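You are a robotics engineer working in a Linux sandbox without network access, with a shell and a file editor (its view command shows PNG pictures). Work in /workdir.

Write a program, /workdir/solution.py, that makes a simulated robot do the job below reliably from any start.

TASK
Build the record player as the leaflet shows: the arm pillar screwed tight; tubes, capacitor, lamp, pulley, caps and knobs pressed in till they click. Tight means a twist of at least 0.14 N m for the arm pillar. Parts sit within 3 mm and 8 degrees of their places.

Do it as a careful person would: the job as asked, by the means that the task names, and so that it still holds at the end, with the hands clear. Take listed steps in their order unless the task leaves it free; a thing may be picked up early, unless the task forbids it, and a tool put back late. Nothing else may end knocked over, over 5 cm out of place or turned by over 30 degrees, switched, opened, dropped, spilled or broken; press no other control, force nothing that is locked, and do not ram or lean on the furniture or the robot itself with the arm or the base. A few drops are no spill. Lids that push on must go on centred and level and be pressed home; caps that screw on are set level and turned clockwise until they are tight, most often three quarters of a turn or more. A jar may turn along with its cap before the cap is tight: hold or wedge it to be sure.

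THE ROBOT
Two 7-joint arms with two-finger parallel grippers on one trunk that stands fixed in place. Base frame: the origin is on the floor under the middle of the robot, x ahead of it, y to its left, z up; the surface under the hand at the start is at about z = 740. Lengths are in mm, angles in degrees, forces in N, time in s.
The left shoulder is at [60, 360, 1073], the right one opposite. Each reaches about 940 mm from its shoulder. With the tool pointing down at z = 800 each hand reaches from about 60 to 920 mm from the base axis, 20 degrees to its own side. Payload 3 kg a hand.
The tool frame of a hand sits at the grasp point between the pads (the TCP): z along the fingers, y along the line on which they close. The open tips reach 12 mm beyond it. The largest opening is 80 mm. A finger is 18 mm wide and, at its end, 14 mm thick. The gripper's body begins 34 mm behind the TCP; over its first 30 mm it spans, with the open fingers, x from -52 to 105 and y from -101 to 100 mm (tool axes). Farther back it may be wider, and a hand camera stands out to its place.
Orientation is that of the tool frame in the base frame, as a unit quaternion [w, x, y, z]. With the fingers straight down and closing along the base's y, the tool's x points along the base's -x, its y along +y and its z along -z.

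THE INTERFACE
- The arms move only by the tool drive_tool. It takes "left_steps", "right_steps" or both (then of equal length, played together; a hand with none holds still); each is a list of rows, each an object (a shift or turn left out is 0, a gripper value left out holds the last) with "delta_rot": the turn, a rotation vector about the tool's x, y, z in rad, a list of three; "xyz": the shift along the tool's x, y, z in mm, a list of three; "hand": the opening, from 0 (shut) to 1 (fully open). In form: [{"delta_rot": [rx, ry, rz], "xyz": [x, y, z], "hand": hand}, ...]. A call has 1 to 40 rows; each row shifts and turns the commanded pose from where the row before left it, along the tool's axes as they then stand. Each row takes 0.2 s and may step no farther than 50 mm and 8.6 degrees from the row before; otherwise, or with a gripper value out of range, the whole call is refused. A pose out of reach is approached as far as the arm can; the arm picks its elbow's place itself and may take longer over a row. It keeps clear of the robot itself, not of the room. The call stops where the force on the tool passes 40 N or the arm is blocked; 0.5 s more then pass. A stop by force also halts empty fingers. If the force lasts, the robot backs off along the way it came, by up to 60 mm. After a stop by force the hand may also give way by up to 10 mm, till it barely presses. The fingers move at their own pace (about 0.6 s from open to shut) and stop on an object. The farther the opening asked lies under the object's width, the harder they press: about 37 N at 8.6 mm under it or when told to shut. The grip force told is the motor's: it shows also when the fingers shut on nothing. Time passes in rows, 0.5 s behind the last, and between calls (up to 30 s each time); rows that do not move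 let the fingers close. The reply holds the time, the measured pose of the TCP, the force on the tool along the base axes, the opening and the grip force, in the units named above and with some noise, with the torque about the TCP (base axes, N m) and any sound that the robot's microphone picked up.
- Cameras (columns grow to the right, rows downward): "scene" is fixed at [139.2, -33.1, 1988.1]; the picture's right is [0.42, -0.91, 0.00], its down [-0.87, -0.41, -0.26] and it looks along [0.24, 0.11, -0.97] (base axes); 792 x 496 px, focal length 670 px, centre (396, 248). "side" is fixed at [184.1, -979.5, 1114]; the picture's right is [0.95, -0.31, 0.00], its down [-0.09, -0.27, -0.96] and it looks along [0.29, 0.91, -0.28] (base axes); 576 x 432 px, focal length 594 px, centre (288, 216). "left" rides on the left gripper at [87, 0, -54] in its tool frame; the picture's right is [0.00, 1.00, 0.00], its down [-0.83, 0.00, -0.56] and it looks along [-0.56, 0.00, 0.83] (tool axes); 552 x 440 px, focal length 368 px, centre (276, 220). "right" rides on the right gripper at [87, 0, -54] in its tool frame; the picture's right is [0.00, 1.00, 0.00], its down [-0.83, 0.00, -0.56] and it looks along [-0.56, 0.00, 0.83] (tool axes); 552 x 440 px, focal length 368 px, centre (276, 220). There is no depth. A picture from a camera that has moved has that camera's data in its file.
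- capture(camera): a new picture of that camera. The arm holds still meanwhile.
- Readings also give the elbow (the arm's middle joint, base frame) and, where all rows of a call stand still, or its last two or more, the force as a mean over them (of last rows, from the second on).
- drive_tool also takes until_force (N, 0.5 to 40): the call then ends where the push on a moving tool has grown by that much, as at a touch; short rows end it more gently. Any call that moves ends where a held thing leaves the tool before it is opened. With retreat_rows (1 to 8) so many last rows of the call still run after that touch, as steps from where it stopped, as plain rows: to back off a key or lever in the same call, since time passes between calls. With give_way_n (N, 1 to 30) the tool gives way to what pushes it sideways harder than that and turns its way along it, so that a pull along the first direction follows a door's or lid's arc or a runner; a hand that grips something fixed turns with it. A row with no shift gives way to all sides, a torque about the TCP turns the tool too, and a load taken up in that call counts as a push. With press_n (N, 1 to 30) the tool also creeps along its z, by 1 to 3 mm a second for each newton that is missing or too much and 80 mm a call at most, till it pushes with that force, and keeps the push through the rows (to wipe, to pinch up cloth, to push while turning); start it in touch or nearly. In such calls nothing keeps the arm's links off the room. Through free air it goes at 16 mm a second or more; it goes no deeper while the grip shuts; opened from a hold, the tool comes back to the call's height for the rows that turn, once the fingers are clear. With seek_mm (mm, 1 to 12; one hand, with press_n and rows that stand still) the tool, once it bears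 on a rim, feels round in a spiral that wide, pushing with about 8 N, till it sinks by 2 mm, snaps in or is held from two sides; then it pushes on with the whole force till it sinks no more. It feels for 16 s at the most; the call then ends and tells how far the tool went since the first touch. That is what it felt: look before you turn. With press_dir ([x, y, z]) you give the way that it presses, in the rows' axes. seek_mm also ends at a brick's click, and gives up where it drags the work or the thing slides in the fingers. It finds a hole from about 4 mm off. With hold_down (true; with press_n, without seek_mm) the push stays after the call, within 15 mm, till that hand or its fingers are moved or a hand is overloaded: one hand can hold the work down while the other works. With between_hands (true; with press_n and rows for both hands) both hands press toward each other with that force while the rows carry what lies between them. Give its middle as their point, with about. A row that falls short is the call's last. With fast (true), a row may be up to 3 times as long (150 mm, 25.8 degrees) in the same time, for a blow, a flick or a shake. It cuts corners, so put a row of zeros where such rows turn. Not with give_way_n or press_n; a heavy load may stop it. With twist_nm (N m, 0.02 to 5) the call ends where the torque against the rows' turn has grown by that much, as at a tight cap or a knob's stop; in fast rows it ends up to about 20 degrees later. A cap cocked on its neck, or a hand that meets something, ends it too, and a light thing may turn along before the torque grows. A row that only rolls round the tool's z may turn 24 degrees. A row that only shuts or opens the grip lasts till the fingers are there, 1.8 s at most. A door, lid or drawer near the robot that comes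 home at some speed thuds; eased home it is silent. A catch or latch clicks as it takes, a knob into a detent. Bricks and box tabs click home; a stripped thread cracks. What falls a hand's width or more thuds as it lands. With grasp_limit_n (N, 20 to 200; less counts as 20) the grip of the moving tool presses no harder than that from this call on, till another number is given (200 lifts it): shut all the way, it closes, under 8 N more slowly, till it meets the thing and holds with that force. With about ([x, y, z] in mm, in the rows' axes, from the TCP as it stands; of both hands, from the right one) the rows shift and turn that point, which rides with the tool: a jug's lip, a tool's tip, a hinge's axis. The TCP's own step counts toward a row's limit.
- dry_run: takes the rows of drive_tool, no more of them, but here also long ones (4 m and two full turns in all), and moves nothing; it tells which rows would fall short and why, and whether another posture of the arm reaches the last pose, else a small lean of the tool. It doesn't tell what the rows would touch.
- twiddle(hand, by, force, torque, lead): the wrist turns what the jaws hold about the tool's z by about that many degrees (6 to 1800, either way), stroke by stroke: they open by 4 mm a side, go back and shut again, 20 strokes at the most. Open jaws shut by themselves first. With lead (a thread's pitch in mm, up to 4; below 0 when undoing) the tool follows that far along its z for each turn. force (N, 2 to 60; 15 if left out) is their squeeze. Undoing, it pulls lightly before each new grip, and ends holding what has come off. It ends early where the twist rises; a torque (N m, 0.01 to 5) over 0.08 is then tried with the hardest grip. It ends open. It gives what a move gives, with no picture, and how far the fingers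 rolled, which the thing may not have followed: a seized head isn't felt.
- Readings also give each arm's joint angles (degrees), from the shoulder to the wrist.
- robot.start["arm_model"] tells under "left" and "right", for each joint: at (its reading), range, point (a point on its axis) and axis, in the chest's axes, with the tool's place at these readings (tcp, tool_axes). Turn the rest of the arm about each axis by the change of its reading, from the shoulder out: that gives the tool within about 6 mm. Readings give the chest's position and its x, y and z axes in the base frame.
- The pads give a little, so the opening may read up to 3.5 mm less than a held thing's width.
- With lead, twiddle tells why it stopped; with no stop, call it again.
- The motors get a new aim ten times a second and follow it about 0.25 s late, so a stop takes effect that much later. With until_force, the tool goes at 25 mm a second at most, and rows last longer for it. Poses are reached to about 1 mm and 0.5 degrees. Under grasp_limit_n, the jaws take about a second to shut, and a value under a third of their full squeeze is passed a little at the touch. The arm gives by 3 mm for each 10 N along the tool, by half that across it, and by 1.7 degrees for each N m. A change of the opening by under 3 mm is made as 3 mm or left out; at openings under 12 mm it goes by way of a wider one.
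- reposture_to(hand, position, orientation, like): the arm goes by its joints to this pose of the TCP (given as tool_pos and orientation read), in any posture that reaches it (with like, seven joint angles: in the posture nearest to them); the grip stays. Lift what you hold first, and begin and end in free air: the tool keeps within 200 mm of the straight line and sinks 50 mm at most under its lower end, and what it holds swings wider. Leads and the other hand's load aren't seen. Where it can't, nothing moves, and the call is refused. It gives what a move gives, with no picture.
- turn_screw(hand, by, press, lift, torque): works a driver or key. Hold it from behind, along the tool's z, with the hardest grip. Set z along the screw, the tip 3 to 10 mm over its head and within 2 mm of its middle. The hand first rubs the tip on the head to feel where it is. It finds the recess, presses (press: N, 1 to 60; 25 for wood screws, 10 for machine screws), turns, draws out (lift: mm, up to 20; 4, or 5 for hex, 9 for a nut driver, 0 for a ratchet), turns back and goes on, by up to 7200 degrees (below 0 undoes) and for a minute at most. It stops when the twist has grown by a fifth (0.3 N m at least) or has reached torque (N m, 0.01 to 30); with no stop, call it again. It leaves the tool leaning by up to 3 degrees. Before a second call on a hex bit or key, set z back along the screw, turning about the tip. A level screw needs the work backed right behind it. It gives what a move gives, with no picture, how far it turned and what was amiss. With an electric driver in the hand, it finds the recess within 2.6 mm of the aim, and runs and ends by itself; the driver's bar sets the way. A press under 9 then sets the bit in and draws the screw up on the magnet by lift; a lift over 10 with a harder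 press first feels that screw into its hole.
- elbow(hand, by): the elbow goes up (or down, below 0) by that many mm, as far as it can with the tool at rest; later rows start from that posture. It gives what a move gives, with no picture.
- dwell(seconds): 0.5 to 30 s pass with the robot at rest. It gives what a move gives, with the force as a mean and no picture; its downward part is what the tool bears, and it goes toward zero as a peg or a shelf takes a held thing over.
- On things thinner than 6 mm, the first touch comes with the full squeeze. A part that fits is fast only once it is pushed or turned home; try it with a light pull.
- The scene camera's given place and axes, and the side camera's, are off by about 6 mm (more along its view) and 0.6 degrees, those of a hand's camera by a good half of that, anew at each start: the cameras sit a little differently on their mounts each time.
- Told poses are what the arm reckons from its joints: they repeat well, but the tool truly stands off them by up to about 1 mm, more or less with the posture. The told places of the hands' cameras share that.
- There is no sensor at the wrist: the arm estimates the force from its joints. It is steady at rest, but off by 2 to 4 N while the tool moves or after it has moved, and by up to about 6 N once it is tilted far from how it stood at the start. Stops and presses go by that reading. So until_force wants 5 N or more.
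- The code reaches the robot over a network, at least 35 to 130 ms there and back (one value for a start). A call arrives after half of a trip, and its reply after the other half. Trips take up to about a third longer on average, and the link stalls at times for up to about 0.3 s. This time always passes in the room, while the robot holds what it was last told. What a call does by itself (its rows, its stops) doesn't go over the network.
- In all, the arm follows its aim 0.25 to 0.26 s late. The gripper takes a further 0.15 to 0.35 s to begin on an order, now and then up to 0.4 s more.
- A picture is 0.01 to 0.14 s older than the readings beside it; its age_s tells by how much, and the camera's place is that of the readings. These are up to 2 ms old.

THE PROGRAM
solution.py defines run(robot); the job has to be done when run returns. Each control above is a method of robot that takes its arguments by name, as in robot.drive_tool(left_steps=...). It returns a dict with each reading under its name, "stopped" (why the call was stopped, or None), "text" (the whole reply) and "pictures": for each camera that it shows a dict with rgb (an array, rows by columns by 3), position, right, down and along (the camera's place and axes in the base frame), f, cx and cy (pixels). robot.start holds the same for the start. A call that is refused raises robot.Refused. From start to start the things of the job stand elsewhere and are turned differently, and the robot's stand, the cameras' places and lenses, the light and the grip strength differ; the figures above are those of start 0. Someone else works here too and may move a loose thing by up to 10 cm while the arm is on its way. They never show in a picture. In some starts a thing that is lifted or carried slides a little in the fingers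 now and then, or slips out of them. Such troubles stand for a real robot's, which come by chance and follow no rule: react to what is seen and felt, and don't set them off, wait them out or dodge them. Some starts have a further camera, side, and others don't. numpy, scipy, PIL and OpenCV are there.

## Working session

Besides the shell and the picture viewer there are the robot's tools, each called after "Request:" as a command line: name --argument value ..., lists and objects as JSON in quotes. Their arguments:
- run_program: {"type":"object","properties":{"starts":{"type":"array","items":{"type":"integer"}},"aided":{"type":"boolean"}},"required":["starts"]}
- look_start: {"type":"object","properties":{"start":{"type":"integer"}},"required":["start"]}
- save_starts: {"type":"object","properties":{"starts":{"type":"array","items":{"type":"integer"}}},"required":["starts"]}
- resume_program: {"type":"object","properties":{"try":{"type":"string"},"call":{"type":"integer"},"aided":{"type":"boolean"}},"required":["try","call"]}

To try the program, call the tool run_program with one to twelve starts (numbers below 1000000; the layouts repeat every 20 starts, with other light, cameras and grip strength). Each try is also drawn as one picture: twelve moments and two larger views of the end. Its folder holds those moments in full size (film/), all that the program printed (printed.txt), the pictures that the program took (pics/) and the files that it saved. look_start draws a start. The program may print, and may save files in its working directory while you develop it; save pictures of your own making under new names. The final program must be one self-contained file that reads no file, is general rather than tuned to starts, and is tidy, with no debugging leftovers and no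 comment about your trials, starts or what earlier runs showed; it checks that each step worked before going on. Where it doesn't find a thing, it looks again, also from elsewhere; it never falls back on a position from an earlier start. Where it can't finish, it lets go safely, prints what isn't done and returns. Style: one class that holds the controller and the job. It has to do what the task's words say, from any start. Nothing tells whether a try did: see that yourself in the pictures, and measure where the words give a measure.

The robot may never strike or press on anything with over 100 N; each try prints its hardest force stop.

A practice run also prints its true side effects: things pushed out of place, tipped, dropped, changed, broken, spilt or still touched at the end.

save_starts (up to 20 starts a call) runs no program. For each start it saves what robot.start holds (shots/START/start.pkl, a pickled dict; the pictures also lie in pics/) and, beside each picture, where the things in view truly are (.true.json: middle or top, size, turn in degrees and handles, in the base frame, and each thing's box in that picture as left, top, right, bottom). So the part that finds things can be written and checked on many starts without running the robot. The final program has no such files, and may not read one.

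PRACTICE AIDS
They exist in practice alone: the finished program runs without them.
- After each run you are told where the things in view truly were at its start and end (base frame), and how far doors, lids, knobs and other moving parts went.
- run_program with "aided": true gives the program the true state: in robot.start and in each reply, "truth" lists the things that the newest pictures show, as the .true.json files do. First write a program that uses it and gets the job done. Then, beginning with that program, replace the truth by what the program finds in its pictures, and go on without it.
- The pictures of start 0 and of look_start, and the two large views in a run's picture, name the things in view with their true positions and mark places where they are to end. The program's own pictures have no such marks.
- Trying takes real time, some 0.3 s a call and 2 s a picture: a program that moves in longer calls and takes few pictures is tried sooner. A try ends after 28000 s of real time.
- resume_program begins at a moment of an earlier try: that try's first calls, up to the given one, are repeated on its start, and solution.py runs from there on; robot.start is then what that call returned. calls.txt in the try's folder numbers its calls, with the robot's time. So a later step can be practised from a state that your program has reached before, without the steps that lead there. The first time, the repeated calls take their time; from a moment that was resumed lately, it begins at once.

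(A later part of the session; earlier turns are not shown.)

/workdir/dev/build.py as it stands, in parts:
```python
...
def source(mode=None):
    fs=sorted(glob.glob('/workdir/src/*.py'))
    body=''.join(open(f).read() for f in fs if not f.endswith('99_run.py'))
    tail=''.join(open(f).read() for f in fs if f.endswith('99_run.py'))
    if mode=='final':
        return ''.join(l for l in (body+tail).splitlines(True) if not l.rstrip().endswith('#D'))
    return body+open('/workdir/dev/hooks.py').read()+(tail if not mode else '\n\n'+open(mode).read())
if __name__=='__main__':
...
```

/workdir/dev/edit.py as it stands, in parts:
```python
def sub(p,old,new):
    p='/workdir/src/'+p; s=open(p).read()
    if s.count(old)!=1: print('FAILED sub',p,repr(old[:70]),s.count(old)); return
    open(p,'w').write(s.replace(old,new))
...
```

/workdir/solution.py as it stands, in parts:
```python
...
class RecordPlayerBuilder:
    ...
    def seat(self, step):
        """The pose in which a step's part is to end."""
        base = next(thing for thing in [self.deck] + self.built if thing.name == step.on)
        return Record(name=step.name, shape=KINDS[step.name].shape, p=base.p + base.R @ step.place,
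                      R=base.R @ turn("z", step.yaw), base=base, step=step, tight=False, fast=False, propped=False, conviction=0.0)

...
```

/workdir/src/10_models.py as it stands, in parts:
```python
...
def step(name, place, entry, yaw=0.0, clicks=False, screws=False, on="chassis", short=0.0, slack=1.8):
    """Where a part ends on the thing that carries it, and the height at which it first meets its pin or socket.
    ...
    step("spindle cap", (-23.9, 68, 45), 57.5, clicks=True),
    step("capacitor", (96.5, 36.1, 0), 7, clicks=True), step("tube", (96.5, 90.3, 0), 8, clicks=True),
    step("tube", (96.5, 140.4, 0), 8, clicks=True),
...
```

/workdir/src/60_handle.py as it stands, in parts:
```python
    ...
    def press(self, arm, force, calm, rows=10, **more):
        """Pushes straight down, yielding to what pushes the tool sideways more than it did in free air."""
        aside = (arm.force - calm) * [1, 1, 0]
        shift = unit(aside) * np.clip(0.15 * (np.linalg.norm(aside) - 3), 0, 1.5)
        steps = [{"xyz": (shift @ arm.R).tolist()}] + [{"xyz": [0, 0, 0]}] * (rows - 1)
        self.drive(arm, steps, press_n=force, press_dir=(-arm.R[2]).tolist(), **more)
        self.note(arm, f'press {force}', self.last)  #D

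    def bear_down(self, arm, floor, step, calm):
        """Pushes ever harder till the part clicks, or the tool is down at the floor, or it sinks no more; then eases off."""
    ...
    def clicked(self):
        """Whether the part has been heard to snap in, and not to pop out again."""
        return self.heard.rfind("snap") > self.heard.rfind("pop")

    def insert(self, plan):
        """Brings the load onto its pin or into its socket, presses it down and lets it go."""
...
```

```bash
cd /workdir; cat > dev/x_cap.py <<'EOF'
import numpy as np
from scipy.spatial.transform import Rotation
np.set_printoptions(precision=1, suppress=True)
def run(robot):
    r = robot.start
    side = next(s for s in ('left', 'right') if 28 < r[s + '_grip_width'] < 34)
    def state(r):
        w, x, y, z = r[side + '_orientation']
        return np.array(r[side + '_tool_pos']), Rotation.from_quat([x, y, z, w]).as_matrix(), np.array(r[side + '_contact_force'])
    def drive(rows, **k): return robot.drive_tool(**{side + '_steps': rows}, **k)
    def truth(tag):
        t = robot.capture(camera=side).get('truth') or []
        print(tag, [(c['centre'], c.get('tilt')) for c in t if c['name'] == 'capacitor'], [c['centre'] for c in t if c['name'] == 'spindle cap'])
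    p0, R, calm = state(r); p, F = p0, calm
    truth('at stop')
    for force in (12, 12, 18, 18, 24, 30):
        aside = (F - calm) * [1, 1, 0]; n = np.linalg.norm(aside)
        shift = aside / max(n, 1e-9) * np.clip(0.15 * (n - 3), 0, 1.5)
        r = drive([{'xyz': (shift @ R).tolist()}] + [{'xyz': [0, 0, 0]}] * 9, press_n=force, press_dir=(-R[2]).tolist())
        p, R, F = state(r)
        print(force, p - p0, F, 'snap' in r['text'])
        if 'snap' in r['text']: break
    drive([{'xyz': (np.array([.15, .15, .3]) * ((F - calm) @ R)).tolist()}, {'xyz': [0, 0, 0]}])
    drive([{'hand': 0.58}])
    drive([{'xyz': (4 * R[2]).tolist()}] * 10)
    truth('end')
EOF
cp dev/x_cap.py solution.py
for r in 027_start221 026_start202 028_start316 027_start226 027_start224 026_start207 027_start231; do echo $r; awk '/PLAN capacitor/{f=1} /PLAN tube/{f=0} f&&/ down /' runs/$r/log.txt | cut -c1-100; done; sed -n 811,815p runs/026_start207/calls.txt
```

```text
027_start221
[97 638 1005s/1225w176c]     down 1.0 True [-0.2  0.1  5.8] F [-0.1 -0.5  0. ] w 31.1
026_start202
[134 753 1302s/1360w346c]     down 1.0 True [-1.6  0.8  7.1] F [-4.5  0.3 -0.1] w 30.8
028_start316
[63 424 646s/857w133c]     down 1.0 True [-0.3  0.2  5.5] F [1.7 2.5 0.9] w 30.7
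027_start226
[93 615 1029s/1831w468c]     down 1.0 True [-1.4  1.1  5.8] F [-2.3 -2.3  2.3] w 31.0
027_start224
[122 835 1463s/2353w644c]     down 1.0 True [-0.8  0.8  5.8] F [-1.5  0.   2.1] w 30.8
026_start207
[153 813 1574s/2186w960c]     down 1.0 True [-0.3  1.   6.5] F [-3.9  2.4  1. ] w 32.0
027_start231
[107 743 1160s/1525w274c]     down 1.0 True [0.8 0.  7.5] F [-1.4 -2.7  6.1] w 30.7
[107 752 1186s/1561w275c] put down [714.2 400.2 740.1] 0.0
[115 811 1264s/1644w281c]     down 1.0 True [ 0.2 -0.4  5.4] F [ 0.  -0.8  5.2] w 31.1
811 1570.1 s drive_tool
812 1571.0 s drive_tool
813 1573.7 s drive_tool
814 1583.8 s drive_tool
815 1586.3 s drive_tool
```

Request:
resume_program --try "027_start221" --call 638 --aided true

```text
start 221: the program ran to its end; ended at 1018 s after 8 calls; force stops 0; side effects: none; picture: runs/031_start221/film.png
truly, at the start (base frame, mm): idler wheel middle [541.0, 312.0, 745.0], turned -7.0 degrees; platter bearing middle [399.0, 441.0, 750.0], turned -12.0 degrees; platter middle [696.0, 293.0, 760.0], turned 163.0 degrees; output transformer middle [463.0, -424.0, 760.0], turned 7.0 degrees; arm rest middle [680.0, -381.0, 762.0], turned -18.0 degrees; tone arm middle [591.0, -262.0, 753.0], turned -88.0 degrees; counterweight middle [518.0, -345.0, 747.0], turned 106.0 degrees; motor pulley middle [534.0, 175.0, 749.0], turned -142.0 degrees; spindle cap middle [510.0, 452.0, 748.0], turned -146.0 degrees; amplifier tube middle [399.0, 206.0, 755.0], turned -144.0 degrees; amplifier tube middle [391.0, -41.0, 755.0], turned 101.0 degrees; capacitor middle [673.0, -554.0, 756.0], turned 68.0 degrees; pilot lamp middle [504.0, -545.0, 749.0], turned 152.0 degrees; arm pillar middle [399.0, -116.0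, 753.0], turned -9.0 degrees; pivot cap middle [433.0, -476.0, 748.0], turned 7.0 degrees; control knob middle [763.0, -328.0, 749.0], turned -60.0 degrees
truly, at the end (base frame, mm): idler wheel middle [551.0, -43.0, 811.0], turned -94.0 degrees; platter bearing middle [551.0, 18.0, 813.0], turned -71.0 degrees; platter middle [551.0, 18.0, 827.0], turned 91.0 degrees; output transformer middle [463.0, -424.0, 760.0], turned 7.0 degrees; arm rest middle [680.0, -381.0, 762.0], turned -18.0 degrees; tone arm middle [591.0, -262.0, 753.0], turned -88.0 degrees; counterweight middle [518.0, -345.0, 747.0], turned 106.0 degrees; motor pulley middle [572.0, -22.0, 811.0], turned 118.0 degrees; spindle cap middle [551.0, 18.0, 855.0], turned 154.0 degrees; amplifier tube middle [399.0, 206.0, 755.0], turned -144.0 degrees; amplifier tube middle [391.0, -41.0, 755.0], turned 101.0 degrees; capacitor middle [671.0, -15.0, 830.0], turned -52.0 degrees; pilot lamp middle [504.0, -545.0, 749.0], turned 152.0 degrees; arm pillar middle [399.0, -116.0, 753.0], turned -9.0 degrees; pivot cap middle [433.0, -476.0, 748.0], turned 7.0 degrees; control knob middle [763.0, -328.0, 749.0], turned -60.0 degrees
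at stop [([671.0, -15.0, 836.0], 0)] [[551.0, 18.0, 855.0]]
12 [ 0.1  0.3 -0.4] [-3.8 -1.3 11.3] False
12 [ 0.1  0.3 -0.4] [-3.7 -1.2 11.2] False
18 [ 0.   0.4 -5.7] [-5.5 -0.4 16.7] True
end [([671.0, -15.0, 830.0], 0)] [[551.0, 18.0, 855.0]]
```

Request:
resume_program --try "028_start316" --call 424 --aided true

```text
start 316: the program ran to its end; ended at 660 s after 8 calls; force stops 0; side effects: none; picture: runs/032_start316/film.png
truly, at the start (base frame, mm): idler wheel middle [371.0, 94.0, 745.0], turned 2.0 degrees; platter bearing middle [458.0, 156.0, 750.0], turned 120.0 degrees; platter middle [691.0, 302.0, 760.0], turned 3.0 degrees; output transformer middle [809.0, -489.0, 760.0], turned 119.0 degrees; arm rest middle [664.0, -552.0, 762.0], turned 97.0 degrees; tone arm middle [494.0, -373.0, 753.0], turned 106.0 degrees; counterweight middle [409.0, -125.0, 747.0], turned -75.0 degrees; motor pulley middle [633.0, 164.0, 749.0], turned -110.0 degrees; spindle cap middle [435.0, 209.0, 748.0], turned -147.0 degrees; amplifier tube middle [382.0, -3.0, 755.0], turned -92.0 degrees; amplifier tube middle [414.0, 332.0, 755.0], turned 85.0 degrees; capacitor middle [626.0, -615.0, 756.0], turned 177.0 degrees; pilot lamp middle [402.0, -234.0, 749.0], turned -43.0 degrees; arm pillar middle [447.0, -638.0, 753.0], turned 42.0 degrees; pivot cap middle [753.0, -203.0, 748.0], turned -153.0 degrees; control knob middle [579.0, -463.0, 749.0], turned 47.0 degrees
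truly, at the end (base frame, mm): idler wheel middle [551.0, -93.0, 811.0], turned -38.0 degrees; platter bearing middle [551.0, -32.0, 812.0], turned 80.0 degrees; platter middle [551.0, -32.0, 827.0], turned -37.0 degrees; output transformer middle [809.0, -489.0, 760.0], turned 119.0 degrees; arm rest middle [664.0, -552.0, 762.0], turned 97.0 degrees; tone arm middle [494.0, -373.0, 753.0], turned 106.0 degrees; counterweight middle [409.0, -125.0, 747.0], turned -75.0 degrees; motor pulley middle [572.0, -72.0, 811.0], turned -138.0 degrees; spindle cap middle [551.0, -32.0, 855.0], turned -167.0 degrees; amplifier tube middle [382.0, -3.0, 755.0], turned -92.0 degrees; amplifier tube middle [414.0, 332.0, 755.0], turned 85.0 degrees; capacitor middle [671.0, -64.0, 830.0], turned -56.0 degrees; pilot lamp middle [402.0, -234.0, 749.0], turned -43.0 degrees; arm pillar middle [447.0, -638.0, 753.0], turned 42.0 degrees; pivot cap middle [753.0, -203.0, 748.0], turned -153.0 degrees; control knob middle [579.0, -463.0, 749.0], turned 47.0 degrees
at stop [([671.0, -64.0, 836.0], 0)] [[551.0, -32.0, 855.0]]
12 [ 0.1  0.  -0.6] [-3.6  0.2 11.4] False
12 [ 0.   0.  -0.6] [-1.3  1.1 12. ] False
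18 [-0.2  0.1 -5.5] [-3.   1.4 19.1] True
end [([671.0, -64.0, 830.0], 0)] [[551.0, -32.0, 855.0]]
```

Request:
resume_program --try "026_start207" --call 813 --aided true

```text
start 207: the program ran to its end; ended at 1594 s after 11 calls; force stops 0; side effects: none; picture: runs/033_start207/film.png
truly, at the start (base frame, mm): idler wheel middle [295.0, 194.0, 745.0], turned -179.0 degrees; platter bearing middle [285.0, 245.0, 750.0], turned -25.0 degrees; platter middle [548.0, 283.0, 760.0], turned -93.0 degrees; output transformer middle [281.0, -92.0, 760.0], turned 11.0 degrees; arm rest middle [567.0, -371.0, 762.0], turned 47.0 degrees; tone arm middle [500.0, -213.0, 753.0], turned -97.0 degrees; counterweight middle [477.0, -503.0, 747.0], turned 46.0 degrees; motor pulley middle [310.0, 139.0, 749.0], turned -36.0 degrees; spindle cap middle [421.0, 422.0, 748.0], turned -50.0 degrees; amplifier tube middle [378.0, 237.0, 755.0], turned 153.0 degrees; amplifier tube middle [256.0, 318.0, 755.0], turned 12.0 degrees; capacitor middle [406.0, -438.0, 756.0], turned 43.0 degrees; pilot lamp middle [484.0, -415.0, 749.0], turned -73.0 degrees; arm pillar middle [429.0, -306.0, 753.0], turned -157.0 degrees; pivot cap middle [632.0, -288.0, 748.0], turned 148.0 degrees; control knob middle [270.0, -1.0, 749.0], turned 84.0 degrees
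truly, at the end (base frame, mm): idler wheel middle [451.0, 7.0, 811.0], turned 140.0 degrees; platter bearing middle [451.0, 68.0, 813.0], turned 23.0 degrees; platter middle [506.0, 225.0, 796.0], turned -120.0 degrees; output transformer middle [281.0, -92.0, 760.0], turned 11.0 degrees; arm rest middle [567.0, -371.0, 762.0], turned 47.0 degrees; tone arm middle [500.0, -213.0, 753.0], turned -97.0 degrees; counterweight middle [477.0, -503.0, 747.0], turned 45.0 degrees; motor pulley middle [472.0, 28.0, 811.0], turned 166.0 degrees; spindle cap middle [451.0, 68.0, 855.0], turned -130.0 degrees; amplifier tube middle [378.0, 237.0, 755.0], turned 153.0 degrees; amplifier tube middle [256.0, 318.0, 755.0], turned 12.0 degrees; capacitor middle [542.0, 64.0, 818.0], turned -85.0 degrees; pilot lamp middle [595.0, -387.0, 749.0], turned -166.0 degrees; arm pillar middle [458.0, -481.0, 753.0], turned -81.0 degrees; pivot cap middle [632.0, -288.0, 748.0], turned 148.0 degrees; control knob middle [270.0, -1.0, 749.0], turned 84.0 degrees
at stop [([575.0, 35.0, 838.0], 3)] [[451.0, 68.0, 855.0]]
12 [ 0.2 -0.1  0. ] [-8.6  0.7 12.2] False
12 [ 0.2 -0.1  0. ] [-5.3  1.5 11.6] False
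18 [ 0.2 -0.1  0. ] [-7.6 -0.7 18.2] False
18 [ 0.3 -0.1 -0.1] [-6.8 -0.1 16.5] False
24 [ 0.5 -0.1 -0.1] [-9.3 -2.2 22.6] False
30 [ 0.5  0.  -0.1] [-8.9 -1.9 28.5] False
end [([542.0, 64.0, 818.0], 90)] [[451.0, 68.0, 855.0]]
```

```bash
cd /workdir; cp -r src dev/src_v5; grep -n -A32 "def insert" src/60_handle.py | cut -c1-200; grep -n -B1 -A9 "^def step" src/10_models.py
```

```text
165:    def insert(self, plan):
166-        """Brings the load onto its pin or into its socket, presses it down and lets it go."""
167-        arm, step = plan.arm, plan.ends[-1].step
168-        seat = self.seat(step)
169-        seat.R = plan.ways[-1]
170-        self.attempt = Record(arm=arm, p=seat.p + seat.R @ plan.p, R=seat.R @ plan.R)
171-        self.carry(arm, *self.carrying(arm, seat, step.lead + 14), plan.hovers[-1])
172-        self.approach(arm, *self.carrying(arm, seat, step.lead + 14))
173-        self.see_seat(arm, self.look(arm), seat)
174-        self.aim(arm, *self.carrying(arm, seat, step.lead + 4))
175-        calm, floor, self.heard = arm.force, self.carrying(arm, seat, 0)[0][2], ""
176-        self.focus = seat  #D
177-        self.built.append(self.seat(step))
178-        for height, stride in ((step.lead - 6, GENTLE), (5, CAUTIOUS), (-2, GENTLE)):
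179-            height = max(height, step.short or -2)
180-            if arm.p[2] > floor + height + 0.5:
181-                reply = self.glide(arm, *self.carrying(arm, seat, height), stride, until_force=8)
182-                self.note(arm, f'down {height:.1f} {bool(reply["stopped"])}', reply)  #D
183-                if reply["stopped"]:
184-                    break
185-        if arm.p[2] > floor + max(0.6 * step.lead, step.lead - 5, step.short + 1.5):
186-            if seat.base is self.deck:
187-                self.press(arm, 12, arm.force, 1, seek_mm=3)
188-            if arm.p[2] > floor + step.lead - 1.5 and not self.clicked():
189-                self.built.pop()
190-                raise RuntimeError(f"the {step.name} stands on the rim of its seat")
191-        if not step.short:
192-            self.bear_down(arm, floor, step, calm)
193-        self.look(arm)  #D
194-        self.release(arm)
195-
196-    def inspect(self, seat):
197-        """The part that should be on a seat, as it is seen from two sides, or failing that from two others."""
92-
93:def step(name, place, entry, yaw=0.0, clicks=False, screws=False, on="chassis", short=0.0, slack=1.8):
94-    """Where a part ends on the thing that carries it, and the height at which it first meets its pin or socket.
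95-
96-    short: how far above its place the fingers have to let it go, for want of room or of a firm base.
97-    slack: how far above its place it may be seen and still count as down.
98-    """
99-    return Record(name=name, place=np.array(place, float), lead=entry - place[2], yaw=yaw,
100-                  clicks=clicks, screws=screws, on=on, short=short, slack=slack)
101-
102-
```

```bash
cd /workdir; python - <<'EOF'
import sys; sys.path.insert(0,'/workdir/dev')
from edit import *
sub('10_models.py','clicks=False, screws=False, on="chassis"','clicks=False, screws=False, snug=False, on="chassis"')
sub('10_models.py','''    short: how far above its place the fingers''','''    snug: it rubs in its socket from the very entry on, so feeling round for the hole would only tilt it.
    short: how far above its place the fingers''')
sub('10_models.py','clicks=clicks, screws=screws, on=on','clicks=clicks, screws=screws, snug=snug, on=on')
sub('10_models.py','step("capacitor", (96.5, 36.1, 0), 7, clicks=True)','step("capacitor", (96.5, 36.1, 0), 7, clicks=True, snug=True)')
sub('60_handle.py','''        if arm.p[2] > floor + max(0.6 * step.lead, step.lead - 5, step.short + 1.5):
            if seat.base is self.deck:
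                self.press(arm, 12, arm.force, 1, seek_mm=3)
            if arm.p[2] > floor + step.lead - 1.5 and not self.clicked():
''','''        entered = max(0.6 * step.lead, step.lead - 5, step.short + 1.5)
        if arm.p[2] > floor + entered:
            if step.snug:
                self.bear_down(arm, floor, step, calm)
            elif seat.base is self.deck:
                self.press(arm, 12, arm.force, 1, seek_mm=3)
            if arm.p[2] > floor + (entered if step.snug else step.lead - 1.5) and not self.clicked():
''')
EOF
python dev/build.py final; diff dev/final_029.py solution.py; cp solution.py dev/final_034.py; python -c "import solution; print([s.name for s in solution.STEPS if s.snug])"; rm -rf __pycache__
```

```text
2111 lines
185c185
< def step(name, place, entry, yaw=0.0, clicks=False, screws=False, on="chassis", short=0.0, slack=1.8):
---
> def step(name, place, entry, yaw=0.0, clicks=False, screws=False, snug=False, on="chassis", short=0.0, slack=1.8):
187a188
>     snug: it rubs in its socket from the very entry on, so feeling round for the hole would only tilt it.
192c193
<                   clicks=clicks, screws=screws, on=on, short=short, slack=slack)
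---
>                   clicks=clicks, screws=screws, snug=snug, on=on, short=short, slack=slack)
201c202
<     step("capacitor", (96.5, 36.1, 0), 7, clicks=True), step("tube", (96.5, 90.3, 0), 8, clicks=True),
---
>     step("capacitor", (96.5, 36.1, 0), 7, clicks=True, snug=True), step("tube", (96.5, 90.3, 0), 8, clicks=True),
1833,1834c1834,1838
<         if arm.p[2] > floor + max(0.6 * step.lead, step.lead - 5, step.short + 1.5):
<             if seat.base is self.deck:
---
>         entered = max(0.6 * step.lead, step.lead - 5, step.short + 1.5)
>         if arm.p[2] > floor + entered:
>             if step.snug:
>                 self.bear_down(arm, floor, step, calm)
>             elif seat.base is self.deck:
1836c1840
<             if arm.p[2] > floor + step.lead - 1.5 and not self.clicked():
---
>             if arm.p[2] > floor + (entered if step.snug else step.lead - 1.5) and not self.clicked():
['capacitor']
```

Request:
run_program --starts '[501,504,516,513,509,508]'

```text
start 501: the program ran to its end; ended at 2228 s after 1300 calls; force stops 0; side effects: none; picture: runs/034_start501/film.png
truly, at the start (base frame, mm): idler wheel middle [541.0, 312.0, 745.0], turned -7.0 degrees; platter bearing middle [399.0, 441.0, 750.0], turned -12.0 degrees; platter middle [696.0, 293.0, 760.0], turned 163.0 degrees; output transformer middle [463.0, -424.0, 760.0], turned 7.0 degrees; arm rest middle [680.0, -381.0, 762.0], turned -18.0 degrees; tone arm middle [591.0, -262.0, 753.0], turned -88.0 degrees; counterweight middle [518.0, -345.0, 747.0], turned 106.0 degrees; motor pulley middle [534.0, 175.0, 749.0], turned -142.0 degrees; spindle cap middle [510.0, 452.0, 748.0], turned -146.0 degrees; amplifier tube middle [399.0,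 206.0, 755.0], turned -144.0 degrees; amplifier tube middle [391.0, -41.0, 755.0], turned 101.0 degrees; capacitor middle [673.0, -554.0, 756.0], turned 68.0 degrees; pilot lamp middle [504.0, -545.0, 749.0], turned 152.0 degrees; arm pillar middle [399.0, -116.0, 753.0], turned -9.0 degrees; pivot cap middle [433.0, -476.0, 748.0], turned 7.0 degrees; control knob middle [763.0, -328.0, 749.0], turned -60.0 degrees
truly, at the end (base frame, mm): idler wheel middle [551.0, -42.0, 811.0], turned -118.0 degrees; platter bearing middle [551.0, 18.0, 812.0], turned -58.0 degrees; platter middle [551.0, 17.0, 827.0], turned 135.0 degrees; output transformer middle [667.0, -78.0, 822.0], turned -90.0 degrees; arm rest middle [525.0, -172.0, 824.0], turned 89.0 degrees; tone arm middle [578.0, -172.0, 851.0], turned -91.0 degrees; counterweight middle [677.0, -173.0, 854.0], turned 115.0 degrees; spindle cap middle [551.0, 18.0, 855.0], turned 144.0 degrees; amplifier tube middle [671.0, 40.0, 839.0], turned 50.0 degrees; amplifier tube middle [671.0, 90.0, 839.0], turned 71.0 degrees; capacitor middle [671.0, -14.0, 830.0], turned -49.0 degrees; pilot lamp middle [611.0, -110.0, 814.0], turned -69.0 degrees; arm pillar middle [637.0, -172.0, 832.0], turned -102.0 degrees; pivot cap middle [637.0, -172.0, 859.0], turned 57.0 degrees; control knob middle [475.0, -110.0, 811.0], turned -32.0 degrees; control knob middle [519.0, -110.0, 811.0], turned -118.0 degrees
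bearing: the bearing isn't where it was
All 18 parts are fitted; the arm pillar was tightened to 0.25 N m.

start 504: the program ran to its end; ended at 1970 s after 1164 calls; force stops 0; side effects: none; picture: runs/034_start504/film.png
truly, at the start (base frame, mm): idler wheel middle [458.0, 342.0, 745.0], turned -131.0 degrees; platter bearing middle [469.0, 499.0, 750.0], turned -161.0 degrees; platter middle [812.0, 427.0, 760.0], turned -149.0 degrees; output transformer middle [689.0, -426.0, 760.0], turned -71.0 degrees; arm rest middle [449.0, 7.0, 762.0], turned 21.0 degrees; tone arm middle [568.0, -272.0, 753.0], turned -90.0 degrees; counterweight middle [474.0, -187.0, 747.0], turned -50.0 degrees; motor pulley middle [449.0, 403.0, 749.0], turned -87.0 degrees; spindle cap middle [646.0, 385.0, 748.0], turned 47.0 degrees; amplifier tube middle [453.0, 183.0, 755.0], turned 37.0 degrees; amplifier tube middle [626.0, 278.0, 755.0], turned -153.0 degrees; capacitor middle [599.0, -482.0, 756.0], turned 149.0 degrees; pilot lamp middle [480.0, -353.0, 749.0], turned 117.0 degrees; arm pillar middle [677.0, -353.0, 753.0], turned -131.0 degrees; pivot cap middle [847.0, -237.0, 748.0], turned 35.0 degrees; control knob middle [792.0, -278.0, 749.0], turned 36.0 degrees
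truly, at the end (base frame, mm): idler wheel middle [601.0, 57.0, 811.0], turned 59.0 degrees; platter bearing middle [601.0, 118.0, 812.0], turned 140.0 degrees; platter middle [600.0, 118.0, 827.0], turned -139.0 degrees; output transformer middle [718.0, 21.0, 822.0], turned -90.0 degrees; arm rest middle [575.0, -72.0, 824.0], turned 90.0 degrees; tone arm middle [629.0, -72.0, 851.0], turned -90.0 degrees; counterweight middle [728.0, -72.0, 854.0], turned -129.0 degrees; motor pulley middle [622.0, 78.0, 811.0], turned -166.0 degrees; spindle cap middle [601.0, 118.0, 855.0], turned 16.0 degrees; amplifier tube middle [721.0, 190.0, 839.0], turned 67.0 degrees; amplifier tube middle [721.0, 140.0, 839.0], turned 55.0 degrees; capacitor middle [721.0, 86.0, 830.0], turned -86.0 degrees; pilot lamp middle [661.0, -10.0, 814.0], turned -120.0 degrees; arm pillar middle [687.0, -72.0, 832.0], turned -43.0 degrees; pivot cap middle [687.0, -72.0, 859.0], turned 156.0 degrees; control knob middle [569.0, -10.0, 811.0], turned 36.0 degrees
transformer: the transformer isn't where it was
All 18 parts are fitted; the arm pillar was tightened to 0.25 N m.

start 516: the program ran to its end; ended at 1974 s after 1198 calls; force stops 0; side effects: none; picture: runs/034_start516/film.png
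truly, at the start (base frame, mm): idler wheel middle [371.0, 94.0, 745.0], turned 2.0 degrees; platter bearing middle [458.0, 156.0, 750.0], turned 120.0 degrees; platter middle [691.0, 302.0, 760.0], turned 3.0 degrees; output transformer middle [809.0, -489.0, 760.0], turned 119.0 degrees; arm rest middle [664.0, -552.0, 762.0], turned 97.0 degrees; tone arm middle [494.0, -373.0, 753.0], turned 106.0 degrees; counterweight middle [409.0, -125.0, 747.0], turned -75.0 degrees; motor pulley middle [633.0, 164.0, 749.0], turned -110.0 degrees; spindle cap middle [435.0, 209.0, 748.0], turned -147.0 degrees; amplifier tube middle [382.0, -3.0, 755.0], turned -92.0 degrees; amplifier tube middle [414.0, 332.0, 755.0], turned 85.0 degrees; capacitor middle [626.0, -615.0, 756.0], turned 177.0 degrees; pilot lamp middle [402.0, -234.0, 749.0], turned -43.0 degrees; arm pillar middle [447.0, -638.0, 753.0], turned 42.0 degrees; pivot cap middle [753.0, -203.0, 748.0], turned -153.0 degrees; control knob middle [579.0, -463.0, 749.0], turned 47.0 degrees
truly, at the end (base frame, mm): idler wheel middle [551.0, -93.0, 811.0], turned -38.0 degrees; platter bearing middle [551.0, -32.0, 812.0], turned 80.0 degrees; platter middle [551.0, -32.0, 827.0], turned -37.0 degrees; output transformer middle [668.0, -129.0, 822.0], turned 90.0 degrees; arm rest middle [525.0, -222.0, 824.0], turned -91.0 degrees; tone arm middle [578.0, -222.0, 851.0], turned -91.0 degrees; counterweight middle [678.0, -224.0, 854.0], turned -125.0 degrees; spindle cap middle [551.0, -32.0, 855.0], turned -169.0 degrees; amplifier tube middle [671.0, 40.0, 839.0], turned 63.0 degrees; amplifier tube middle [671.0, -10.0, 839.0], turned 49.0 degrees; capacitor middle [671.0, -64.0, 830.0], turned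 -57.0 degrees; pilot lamp middle [611.0, -160.0, 814.0], turned 9.0 degrees; arm pillar middle [637.0, -222.0, 832.0], turned -28.0 degrees; pivot cap middle [637.0, -222.0, 859.0], turned -103.0 degrees; control knob middle [519.0, -160.0, 811.0], turned 86.0 degrees; control knob middle [475.0, -160.0, 811.0], turned -27.0 degrees
All 18 parts are fitted; the arm pillar was tightened to 0.25 N m.

start 513: the program ran to its end; ended at 2189 s after 1290 calls; force stops 0; side effects: none; picture: runs/034_start513/film.png
truly, at the start (base frame, mm): idler wheel middle [503.0, 331.0, 745.0], turned 174.0 degrees; platter bearing middle [556.0, 465.0, 750.0], turned -43.0 degrees; platter middle [760.0, 334.0, 760.0], turned -87.0 degrees; output transformer middle [801.0, -410.0, 760.0], turned -143.0 degrees; arm rest middle [599.0, -281.0, 762.0], turned -127.0 degrees; tone arm middle [576.0, -221.0, 753.0], turned -87.0 degrees; counterweight middle [499.0, -308.0, 747.0], turned -68.0 degrees; motor pulley middle [454.0, 406.0, 749.0], turned 109.0 degrees; spindle cap middle [467.0, -9.0, 748.0], turned -7.0 degrees; amplifier tube middle [605.0, 283.0, 755.0], turned -18.0 degrees; amplifier tube middle [448.0, 69.0, 755.0], turned -47.0 degrees; capacitor middle [554.0, -466.0, 756.0], turned -10.0 degrees; pilot lamp middle [493.0, -404.0, 749.0], turned 174.0 degrees; arm pillar middle [727.0, -480.0, 753.0], turned -78.0 degrees; pivot cap middle [451.0, -100.0, 748.0], turned -26.0 degrees; control knob middle [540.0, -377.0, 749.0], turned 164.0 degrees
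truly, at the end (base frame, mm): idler wheel middle [600.0, 7.0, 811.0], turned 61.0 degrees; platter bearing middle [601.0, 68.0, 812.0], turned -38.0 degrees; platter middle [601.0, 68.0, 827.0], turned -75.0 degrees; output transformer middle [717.0, -29.0, 822.0], turned -90.0 degrees; arm rest middle [575.0, -122.0, 824.0], turned -91.0 degrees; tone arm middle [627.0, -121.0, 851.0], turned -91.0 degrees; counterweight middle [726.0, -122.0, 854.0], turned -46.0 degrees; motor pulley middle [622.0, 28.0, 811.0], turned 28.0 degrees; spindle cap middle [601.0, 68.0, 855.0], turned -97.0 degrees; amplifier tube middle [721.0, 90.0, 839.0], turned 97.0 degrees; amplifier tube middle [721.0, 140.0, 839.0], turned 72.0 degrees; capacitor middle [721.0, 36.0, 830.0], turned -68.0 degrees; pilot lamp middle [661.0, -60.0, 814.0], turned -72.0 degrees; arm pillar middle [687.0, -122.0, 832.0], turned -45.0 degrees; pivot cap middle [687.0, -122.0, 859.0], turned -15.0 degrees; control knob middle [525.0, -60.0, 811.0], turned -146.0 degrees
bearing: the bearing slipped out of the fingers
idler wheel: the idler wheel slipped out of the fingers
platter: the platter slipped out of the fingers
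All 18 parts are fitted; the arm pillar was tightened to 0.25 N m.

start 509: the program ran to its end; ended at 1812 s after 1095 calls; force stops 0; side effects: none; picture: runs/034_start509/film.png
truly, at the start (base frame, mm): idler wheel middle [564.0, 187.0, 745.0], turned -140.0 degrees; platter bearing middle [586.0, 317.0, 750.0], turned 22.0 degrees; platter middle [801.0, 296.0, 760.0], turned -172.0 degrees; output transformer middle [727.0, -379.0, 760.0], turned 138.0 degrees; arm rest middle [460.0, -351.0, 762.0], turned 139.0 degrees; tone arm middle [782.0, -293.0, 753.0], turned -91.0 degrees; counterweight middle [629.0, -271.0, 747.0], turned 155.0 degrees; motor pulley middle [576.0, 398.0, 749.0], turned -173.0 degrees; spindle cap middle [485.0, 271.0, 748.0], turned -44.0 degrees; amplifier tube middle [491.0, 104.0, 755.0], turned 139.0 degrees; amplifier tube middle [652.0, 408.0, 755.0], turned -125.0 degrees; capacitor middle [803.0, -428.0, 756.0], turned -86.0 degrees; pilot lamp middle [623.0, -362.0, 749.0], turned -15.0 degrees; arm pillar middle [864.0, -492.0, 753.0], turned 141.0 degrees; pivot cap middle [500.0, -174.0, 748.0], turned -125.0 degrees; control knob middle [527.0, -299.0, 749.0], turned 61.0 degrees
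truly, at the end (base frame, mm): idler wheel middle [651.0, -42.0, 811.0], turned 120.0 degrees; platter bearing middle [651.0, 18.0, 812.0], turned -1.0 degrees; platter middle [651.0, 18.0, 827.0], turned 178.0 degrees; output transformer middle [767.0, -78.0, 822.0], turned -90.0 degrees; arm rest middle [625.0, -172.0, 824.0], turned -90.0 degrees; tone arm middle [678.0, -172.0, 851.0], turned -91.0 degrees; counterweight middle [778.0, -173.0, 854.0], turned 65.0 degrees; motor pulley middle [672.0, -21.0, 811.0], turned 94.0 degrees; spindle cap middle [651.0, 18.0, 855.0], turned -65.0 degrees; amplifier tube middle [771.0, 90.0, 839.0], turned 159.0 degrees; amplifier tube middle [771.0, 40.0, 839.0], turned 80.0 degrees; capacitor middle [771.0, -14.0, 830.0], turned -87.0 degrees; pilot lamp middle [711.0, -110.0, 814.0], turned -50.0 degrees; arm pillar middle [737.0, -172.0, 832.0], turned -83.0 degrees; pivot cap middle [737.0, -172.0, 859.0], turned 175.0 degrees; control knob middle [575.0, -110.0, 811.0], turned 81.0 degrees
bearing: the bearing isn't where it was
All 18 parts are fitted; the arm pillar was tightened to 0.25 N m.

start 508: the program ran to its end; ended at 2009 s after 1140 calls; force stops 0; side effects: none; picture: runs/034_start508/film.png
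truly, at the start (base frame, mm): idler wheel middle [410.0, 283.0, 745.0], turned -57.0 degrees; platter bearing middle [458.0, 514.0, 750.0], turned 75.0 degrees; platter middle [677.0, 297.0, 760.0], turned -86.0 degrees; output transformer middle [676.0, -425.0, 760.0], turned -103.0 degrees; arm rest middle [547.0, -285.0, 762.0], turned -67.0 degrees; tone arm middle [542.0, -218.0, 753.0], turned -98.0 degrees; counterweight middle [535.0, -336.0, 747.0], turned -175.0 degrees; motor pulley middle [431.0, 424.0, 749.0], turned 174.0 degrees; spindle cap middle [487.0, 314.0, 748.0], turned -167.0 degrees; amplifier tube middle [346.0, 408.0, 754.0], turned -97.0 degrees; amplifier tube middle [546.0, 320.0, 755.0], turned -94.0 degrees; capacitor middle [839.0, -424.0, 756.0], turned 109.0 degrees; pilot lamp middle [490.0, -513.0, 749.0], turned -67.0 degrees; arm pillar middle [701.0, -221.0, 753.0], turned -89.0 degrees; pivot cap middle [498.0, -445.0, 748.0], turned -174.0 degrees; control knob middle [401.0, 44.0, 749.0], turned -20.0 degrees
truly, at the end (base frame, mm): idler wheel middle [551.0, 7.0, 811.0], turned -117.0 degrees; platter bearing middle [552.0, 68.0, 812.0], turned 18.0 degrees; platter middle [551.0, 67.0, 827.0], turned -105.0 degrees; output transformer middle [668.0, -29.0, 822.0], turned -90.0 degrees; arm rest middle [525.0, -122.0, 824.0], turned -90.0 degrees; tone arm middle [578.0, -122.0, 851.0], turned -90.0 degrees; counterweight middle [677.0, -122.0, 854.0], turned -126.0 degrees; motor pulley middle [572.0, 28.0, 811.0], turned 87.0 degrees; spindle cap middle [551.0, 68.0, 855.0], turned 73.0 degrees; amplifier tube middle [671.0, 140.0, 839.0], turned 36.0 degrees; amplifier tube middle [671.0, 90.0, 839.0], turned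 80.0 degrees; capacitor middle [671.0, 37.0, 830.0], turned -92.0 degrees; pilot lamp middle [611.0, -60.0, 814.0], turned -41.0 degrees; arm pillar middle [637.0, -122.0, 832.0], turned -102.0 degrees; pivot cap middle [637.0, -122.0, 859.0], turned -116.0 degrees; control knob middle [475.0, -60.0, 811.0], turned -130.0 degrees
All 18 parts are fitted; the arm pillar was tightened to 0.25 N m.
```

Request:
run_program --starts '[503,505,511,517,510,514]'

```text
start 503: the program ran to its end; ended at 2030 s after 1183 calls; force stops 0; side effects: none; picture: runs/035_start503/film.png
truly, at the start (base frame, mm): idler wheel middle [405.0, 261.0, 745.0], turned 59.0 degrees; platter bearing middle [329.0, 173.0, 750.0], turned -87.0 degrees; platter middle [637.0, 330.0, 760.0], turned 158.0 degrees; output transformer middle [366.0, -322.0, 760.0], turned -125.0 degrees; arm rest middle [316.0, -186.0, 762.0], turned -177.0 degrees; tone arm middle [502.0, -251.0, 753.0], turned 94.0 degrees; counterweight middle [542.0, -480.0, 747.0], turned 43.0 degrees; motor pulley middle [464.0, 354.0, 749.0], turned -56.0 degrees; spindle cap middle [309.0, -109.0, 748.0], turned 16.0 degrees; amplifier tube middle [301.0, 366.0, 755.0], turned -122.0 degrees; amplifier tube middle [439.0, 468.0, 755.0], turned -53.0 degrees; capacitor middle [411.0, -407.0, 756.0], turned -13.0 degrees; pilot lamp middle [406.0, -456.0, 749.0], turned -14.0 degrees; arm pillar middle [596.0, -313.0, 753.0], turned -174.0 degrees; pivot cap middle [485.0, -457.0, 748.0], turned 72.0 degrees; control knob middle [682.0, -352.0, 749.0], turned -152.0 degrees
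truly, at the end (base frame, mm): platter bearing middle [451.0, 18.0, 812.0], turned -107.0 degrees; platter middle [451.0, 18.0, 827.0], turned 118.0 degrees; output transformer middle [567.0, -78.0, 822.0], turned -90.0 degrees; arm rest middle [424.0, -172.0, 824.0], turned 90.0 degrees; tone arm middle [477.0, -171.0, 851.0], turned -90.0 degrees; counterweight middle [576.0, -171.0, 854.0], turned 73.0 degrees; motor pulley middle [472.0, -22.0, 811.0], turned -137.0 degrees; spindle cap middle [451.0, 18.0, 855.0], turned 135.0 degrees; amplifier tube middle [571.0, 90.0, 839.0], turned 56.0 degrees; amplifier tube middle [571.0, 40.0, 839.0], turned -74.0 degrees; capacitor middle [572.0, -14.0, 831.0], turned 30.0 degrees; pilot lamp middle [511.0, -110.0, 814.0], turned -30.0 degrees; arm pillar middle [537.0, -172.0, 832.0], turned -63.0 degrees; pivot cap middle [537.0, -172.0, 859.0], turned 114.0 degrees; control knob middle [419.0, -110.0, 811.0], turned -135.0 degrees; control knob middle [375.0, -110.0, 811.0], turned 77.0 degrees
All 18 parts are fitted; the arm pillar was tightened to 0.25 N m.

start 505: the program ran to its end; ended at 2403 s after 1304 calls; force stops 0; side effects: none; picture: runs/035_start505/film.png
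truly, at the start (base frame, mm): idler wheel middle [578.0, 334.0, 745.0], turned 40.0 degrees; platter bearing middle [528.0, 405.0, 750.0], turned 74.0 degrees; platter middle [681.0, 511.0, 760.0], turned 112.0 degrees; output transformer middle [610.0, -351.0, 760.0], turned 52.0 degrees; arm rest middle [381.0, -7.0, 762.0], turned 97.0 degrees; tone arm middle [572.0, -107.0, 753.0], turned -86.0 degrees; counterweight middle [513.0, -195.0, 747.0], turned 14.0 degrees; motor pulley middle [373.0, 533.0, 749.0], turned -52.0 degrees; spindle cap middle [388.0, 173.0, 748.0], turned 69.0 degrees; amplifier tube middle [393.0, 286.0, 755.0], turned 68.0 degrees; amplifier tube middle [467.0, 481.0, 755.0], turned -168.0 degrees; capacitor middle [618.0, -220.0, 756.0], turned -148.0 degrees; pilot lamp middle [382.0, -84.0, 749.0], turned -48.0 degrees; arm pillar middle [495.0, -387.0, 753.0], turned 57.0 degrees; pivot cap middle [421.0, -276.0, 748.0], turned 62.0 degrees; control knob middle [690.0, -199.0, 749.0], turned 83.0 degrees
truly, at the end (base frame, mm): platter bearing middle [551.0, 168.0, 813.0], turned 28.0 degrees; platter middle [551.0, 168.0, 827.0], turned 82.0 degrees; output transformer middle [667.0, 72.0, 822.0], turned 90.0 degrees; arm rest middle [525.0, -22.0, 824.0], turned 89.0 degrees; tone arm middle [578.0, -22.0, 851.0], turned -90.0 degrees; counterweight middle [676.0, -22.0, 854.0], turned 83.0 degrees; motor pulley middle [572.0, 128.0, 811.0], turned -155.0 degrees; spindle cap middle [551.0, 168.0, 855.0], turned 161.0 degrees; amplifier tube middle [671.0, 190.0, 839.0], turned 39.0 degrees; amplifier tube middle [671.0, 240.0, 839.0], turned 44.0 degrees; capacitor middle [671.0, 136.0, 830.0], turned -60.0 degrees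; pilot lamp middle [611.0, 40.0, 814.0], turned -51.0 degrees; arm pillar middle [637.0, -22.0, 832.0], turned -40.0 degrees; pivot cap middle [637.0, -22.0, 859.0], turned 133.0 degrees; control knob middle [519.0, 40.0, 811.0], turned 93.0 degrees; control knob middle [475.0, 40.0, 811.0], turned -149.0 degrees
All 18 parts are fitted; the arm pillar was tightened to 0.25 N m.

start 511: the program ran to its end; ended at 1833 s after 1104 calls; force stops 1, the hardest at 40 N; side effects: none; picture: runs/035_start511/film.png
truly, at the start (base frame, mm): idler wheel middle [472.0, 417.0, 745.0], turned 94.0 degrees; platter bearing middle [531.0, 434.0, 750.0], turned -114.0 degrees; platter middle [675.0, 390.0, 760.0], turned -88.0 degrees; output transformer middle [540.0, -109.0, 760.0], turned -176.0 degrees; arm rest middle [482.0, -410.0, 762.0], turned -127.0 degrees; tone arm middle [844.0, -228.0, 753.0], turned 162.0 degrees; counterweight middle [506.0, 39.0, 747.0], turned -64.0 degrees; motor pulley middle [474.0, 292.0, 749.0], turned 156.0 degrees; spindle cap middle [505.0, 349.0, 748.0], turned -64.0 degrees; amplifier tube middle [674.0, 574.0, 755.0], turned -149.0 degrees; amplifier tube middle [553.0, 562.0, 755.0], turned -86.0 degrees; capacitor middle [594.0, -287.0, 756.0], turned -71.0 degrees; pilot lamp middle [663.0, -312.0, 749.0], turned 145.0 degrees; arm pillar middle [660.0, -131.0, 753.0], turned 11.0 degrees; pivot cap middle [524.0, -221.0, 748.0], turned 87.0 degrees; control knob middle [518.0, 112.0, 749.0], turned 107.0 degrees
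truly, at the end (base frame, mm): idler wheel middle [651.0, 108.0, 811.0], turned -46.0 degrees; platter bearing middle [651.0, 168.0, 812.0], turned 97.0 degrees; platter middle [651.0, 168.0, 827.0], turned -119.0 degrees; output transformer middle [767.0, 72.0, 822.0], turned -90.0 degrees; arm rest middle [625.0, -22.0, 824.0], turned -90.0 degrees; tone arm middle [678.0, -22.0, 851.0], turned -90.0 degrees; counterweight middle [777.0, -23.0, 854.0], turned -36.0 degrees; motor pulley middle [672.0, 128.0, 811.0], turned 111.0 degrees; spindle cap middle [651.0, 168.0, 855.0], turned -103.0 degrees; amplifier tube middle [771.0, 240.0, 839.0], turned 92.0 degrees; amplifier tube middle [771.0, 190.0, 839.0], turned 80.0 degrees; capacitor middle [771.0, 136.0, 830.0], turned -99.0 degrees; pilot lamp middle [711.0, 40.0, 814.0], turned -86.0 degrees; arm pillar middle [737.0, -22.0, 832.0], turned -71.0 degrees; pivot cap middle [737.0, -22.0, 859.0], turned 136.0 degrees; control knob middle [575.0, 40.0, 811.0], turned -13.0 degrees
All 18 parts are fitted; the arm pillar was tightened to 0.25 N m.

start 517: the program ran to its end; ended at 1954 s after 1149 calls; force stops 0; side effects: none; picture: runs/035_start517/film.png
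truly, at the start (base frame, mm): idler wheel middle [490.0, 291.0, 745.0], turned 38.0 degrees; platter bearing middle [396.0, 265.0, 750.0], turned -41.0 degrees; platter middle [693.0, 442.0, 760.0], turned -110.0 degrees; output transformer middle [764.0, -301.0, 760.0], turned -27.0 degrees; arm rest middle [648.0, -286.0, 762.0], turned -99.0 degrees; tone arm middle [585.0, -190.0, 753.0], turned -89.0 degrees; counterweight middle [536.0, -321.0, 747.0], turned -106.0 degrees; motor pulley middle [386.0, 92.0, 749.0], turned 17.0 degrees; spindle cap middle [428.0, 520.0, 748.0], turned -23.0 degrees; amplifier tube middle [444.0, 451.0, 755.0], turned 17.0 degrees; amplifier tube middle [595.0, 275.0, 755.0], turned 109.0 degrees; capacitor middle [594.0, -394.0, 756.0], turned 101.0 degrees; pilot lamp middle [596.0, -289.0, 749.0], turned 63.0 degrees; arm pillar middle [741.0, -205.0, 753.0], turned 73.0 degrees; pivot cap middle [407.0, -269.0, 748.0], turned -125.0 degrees; control knob middle [744.0, -59.0, 749.0], turned 162.0 degrees
truly, at the end (base frame, mm): platter bearing middle [552.0, 118.0, 812.0], turned -152.0 degrees; platter middle [550.0, 118.0, 827.0], turned -140.0 degrees; output transformer middle [667.0, 21.0, 822.0], turned 90.0 degrees; arm rest middle [525.0, -72.0, 824.0], turned -91.0 degrees; tone arm middle [578.0, -72.0, 851.0], turned -90.0 degrees; counterweight middle [676.0, -72.0, 854.0], turned -77.0 degrees; motor pulley middle [572.0, 78.0, 811.0], turned 67.0 degrees; spindle cap middle [551.0, 118.0, 855.0], turned -103.0 degrees; amplifier tube middle [671.0, 140.0, 839.0], turned 39.0 degrees; amplifier tube middle [671.0, 190.0, 839.0], turned 23.0 degrees; capacitor middle [671.0, 85.0, 830.0], turned -50.0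 degrees; pilot lamp middle [611.0, -10.0, 814.0], turned -67.0 degrees; arm pillar middle [637.0, -72.0, 832.0], turned -86.0 degrees; pivot cap middle [637.0, -72.0, 859.0], turned -54.0 degrees; control knob middle [475.0, -10.0, 811.0], turned -138.0 degrees; control knob middle [519.0, -10.0, 811.0], turned 60.0 degrees
All 18 parts are fitted; the arm pillar was tightened to 0.25 N m.

start 510: the program ran to its end; ended at 2335 s after 1345 calls; force stops 0; side effects: none; picture: runs/035_start510/film.png
truly, at the start (base frame, mm): idler wheel middle [549.0, 189.0, 745.0], turned -90.0 degrees; platter bearing middle [477.0, 111.0, 750.0], turned -156.0 degrees; platter middle [748.0, 372.0, 760.0], turned -74.0 degrees; output transformer middle [841.0, -409.0, 760.0], turned -79.0 degrees; arm rest middle [734.0, -454.0, 762.0], turned 31.0 degrees; tone arm middle [773.0, -326.0, 753.0], turned 98.0 degrees; counterweight middle [729.0, -249.0, 747.0], turned 5.0 degrees; motor pulley middle [547.0, 441.0, 749.0], turned -121.0 degrees; spindle cap middle [854.0, 137.0, 748.0], turned -111.0 degrees; amplifier tube middle [475.0, 36.0, 755.0], turned 92.0 degrees; amplifier tube middle [545.0, 352.0, 755.0], turned 57.0 degrees; capacitor middle [503.0, -453.0, 756.0], turned 143.0 degrees; pilot lamp middle [859.0, -80.0, 749.0], turned 49.0 degrees; arm pillar middle [492.0, -165.0, 753.0], turned 51.0 degrees; pivot cap middle [809.0, -249.0, 748.0], turned 175.0 degrees; control knob middle [713.0, -532.0, 749.0], turned -119.0 degrees
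truly, at the end (base frame, mm): idler wheel middle [651.0, -43.0, 811.0], turned -110.0 degrees; platter bearing middle [651.0, 18.0, 812.0], turned 75.0 degrees; platter middle [651.0, 18.0, 827.0], turned -115.0 degrees; output transformer middle [767.0, -78.0, 822.0], turned -90.0 degrees; arm rest middle [625.0, -172.0, 824.0], turned 90.0 degrees; tone arm middle [678.0, -172.0, 851.0], turned -90.0 degrees; counterweight middle [777.0, -171.0, 854.0], turned -115.0 degrees; motor pulley middle [672.0, -22.0, 811.0], turned 152.0 degrees; spindle cap middle [651.0, 18.0, 855.0], turned -30.0 degrees; amplifier tube middle [771.0, 90.0, 839.0], turned 127.0 degrees; amplifier tube middle [771.0, 40.0, 839.0], turned 80.0 degrees; capacitor middle [771.0, -15.0, 830.0], turned -80.0 degrees; pilot lamp middle [711.0, -110.0, 814.0], turned 14.0 degrees; arm pillar middle [737.0, -172.0, 832.0], turned 4.0 degrees; pivot cap middle [737.0, -172.0, 859.0], turned -118.0 degrees; control knob middle [575.0, -110.0, 811.0], turned -90.0 degrees
bearing: the bearing slipped out of the fingers
spindle cap: the fingers didn't close on the spindle cap
arm pillar: the arm pillar slipped out of the fingers
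All 18 parts are fitted; the arm pillar was tightened to 0.25 N m.

start 514: the program ran to its end; ended at 1884 s after 1164 calls; force stops 0; side effects: none; picture: runs/035_start514/film.png
truly, at the start (base frame, mm): idler wheel middle [555.0, 347.0, 745.0], turned 37.0 degrees; platter bearing middle [758.0, 342.0, 750.0], turned 48.0 degrees; platter middle [728.0, 198.0, 760.0], turned -94.0 degrees; output transformer middle [759.0, -353.0, 760.0], turned 68.0 degrees; arm rest middle [731.0, -610.0, 762.0], turned 156.0 degrees; tone arm middle [838.0, -440.0, 753.0], turned 6.0 degrees; counterweight middle [699.0, -329.0, 747.0], turned 40.0 degrees; motor pulley middle [518.0, 62.0, 749.0], turned -42.0 degrees; spindle cap middle [572.0, 192.0, 748.0], turned -93.0 degrees; amplifier tube middle [508.0, 143.0, 755.0], turned -65.0 degrees; amplifier tube middle [675.0, 372.0, 755.0], turned -4.0 degrees; capacitor middle [510.0, -222.0, 756.0], turned 103.0 degrees; pilot lamp middle [466.0, -408.0, 749.0], turned 46.0 degrees; arm pillar middle [556.0, -316.0, 753.0], turned -80.0 degrees; pivot cap middle [640.0, -380.0, 748.0], turned -129.0 degrees; control knob middle [544.0, -427.0, 749.0], turned -146.0 degrees
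truly, at the end (base frame, mm): idler wheel middle [651.0, -92.0, 811.0], turned -72.0 degrees; platter bearing middle [651.0, -32.0, 812.0], turned -152.0 degrees; platter middle [651.0, -32.0, 827.0], turned -115.0 degrees; output transformer middle [767.0, -129.0, 822.0], turned 90.0 degrees; arm rest middle [625.0, -223.0, 824.0], turned -90.0 degrees; tone arm middle [678.0, -222.0, 851.0], turned -90.0 degrees; counterweight middle [777.0, -224.0, 854.0], turned -39.0 degrees; motor pulley middle [672.0, -72.0, 811.0], turned 99.0 degrees; spindle cap middle [651.0, -32.0, 855.0], turned -113.0 degrees; amplifier tube middle [771.0, 40.0, 839.0], turned 80.0 degrees; amplifier tube middle [771.0, -10.0, 839.0], turned 80.0 degrees; capacitor middle [772.0, -64.0, 830.0], turned -175.0 degrees; pilot lamp middle [711.0, -160.0, 814.0], turned -73.0 degrees; arm pillar middle [737.0, -222.0, 832.0], turned -60.0 degrees; pivot cap middle [737.0, -222.0, 859.0], turned -129.0 degrees; control knob middle [575.0, -160.0, 811.0], turned -106.0 degrees
capacitor: the capacitor slipped out of the fingers
All 18 parts are fitted; the arm pillar was tightened to 0.25 N m.
```

```bash
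cd /workdir; ls runs/035_start503/pics | head -6; ls runs/035_start503/pics | wc -l; cat runs/035_start503/pics/$(ls runs/035_start503/pics | grep json | tail -1); python - <<'EOF'
from PIL import Image
import glob
print(Image.open(sorted(glob.glob('/workdir/runs/035_start503/film/*'))[-1]).size)
EOF
```

```text
000_left.json
000_left.png
000_right.json
000_right.png
000_scene.json
000_scene.png
250
{"position": [435.5, -173.8, 984.8], "right": [0.006, 1.0, 0.0024], "down": [0.8257, -0.0064, 0.564], "along": [0.564, -0.0014, -0.8257], "f": 368.5, "cx": 276.0, "cy": 220.0, "age_s": 0.023}(640, 400)
```

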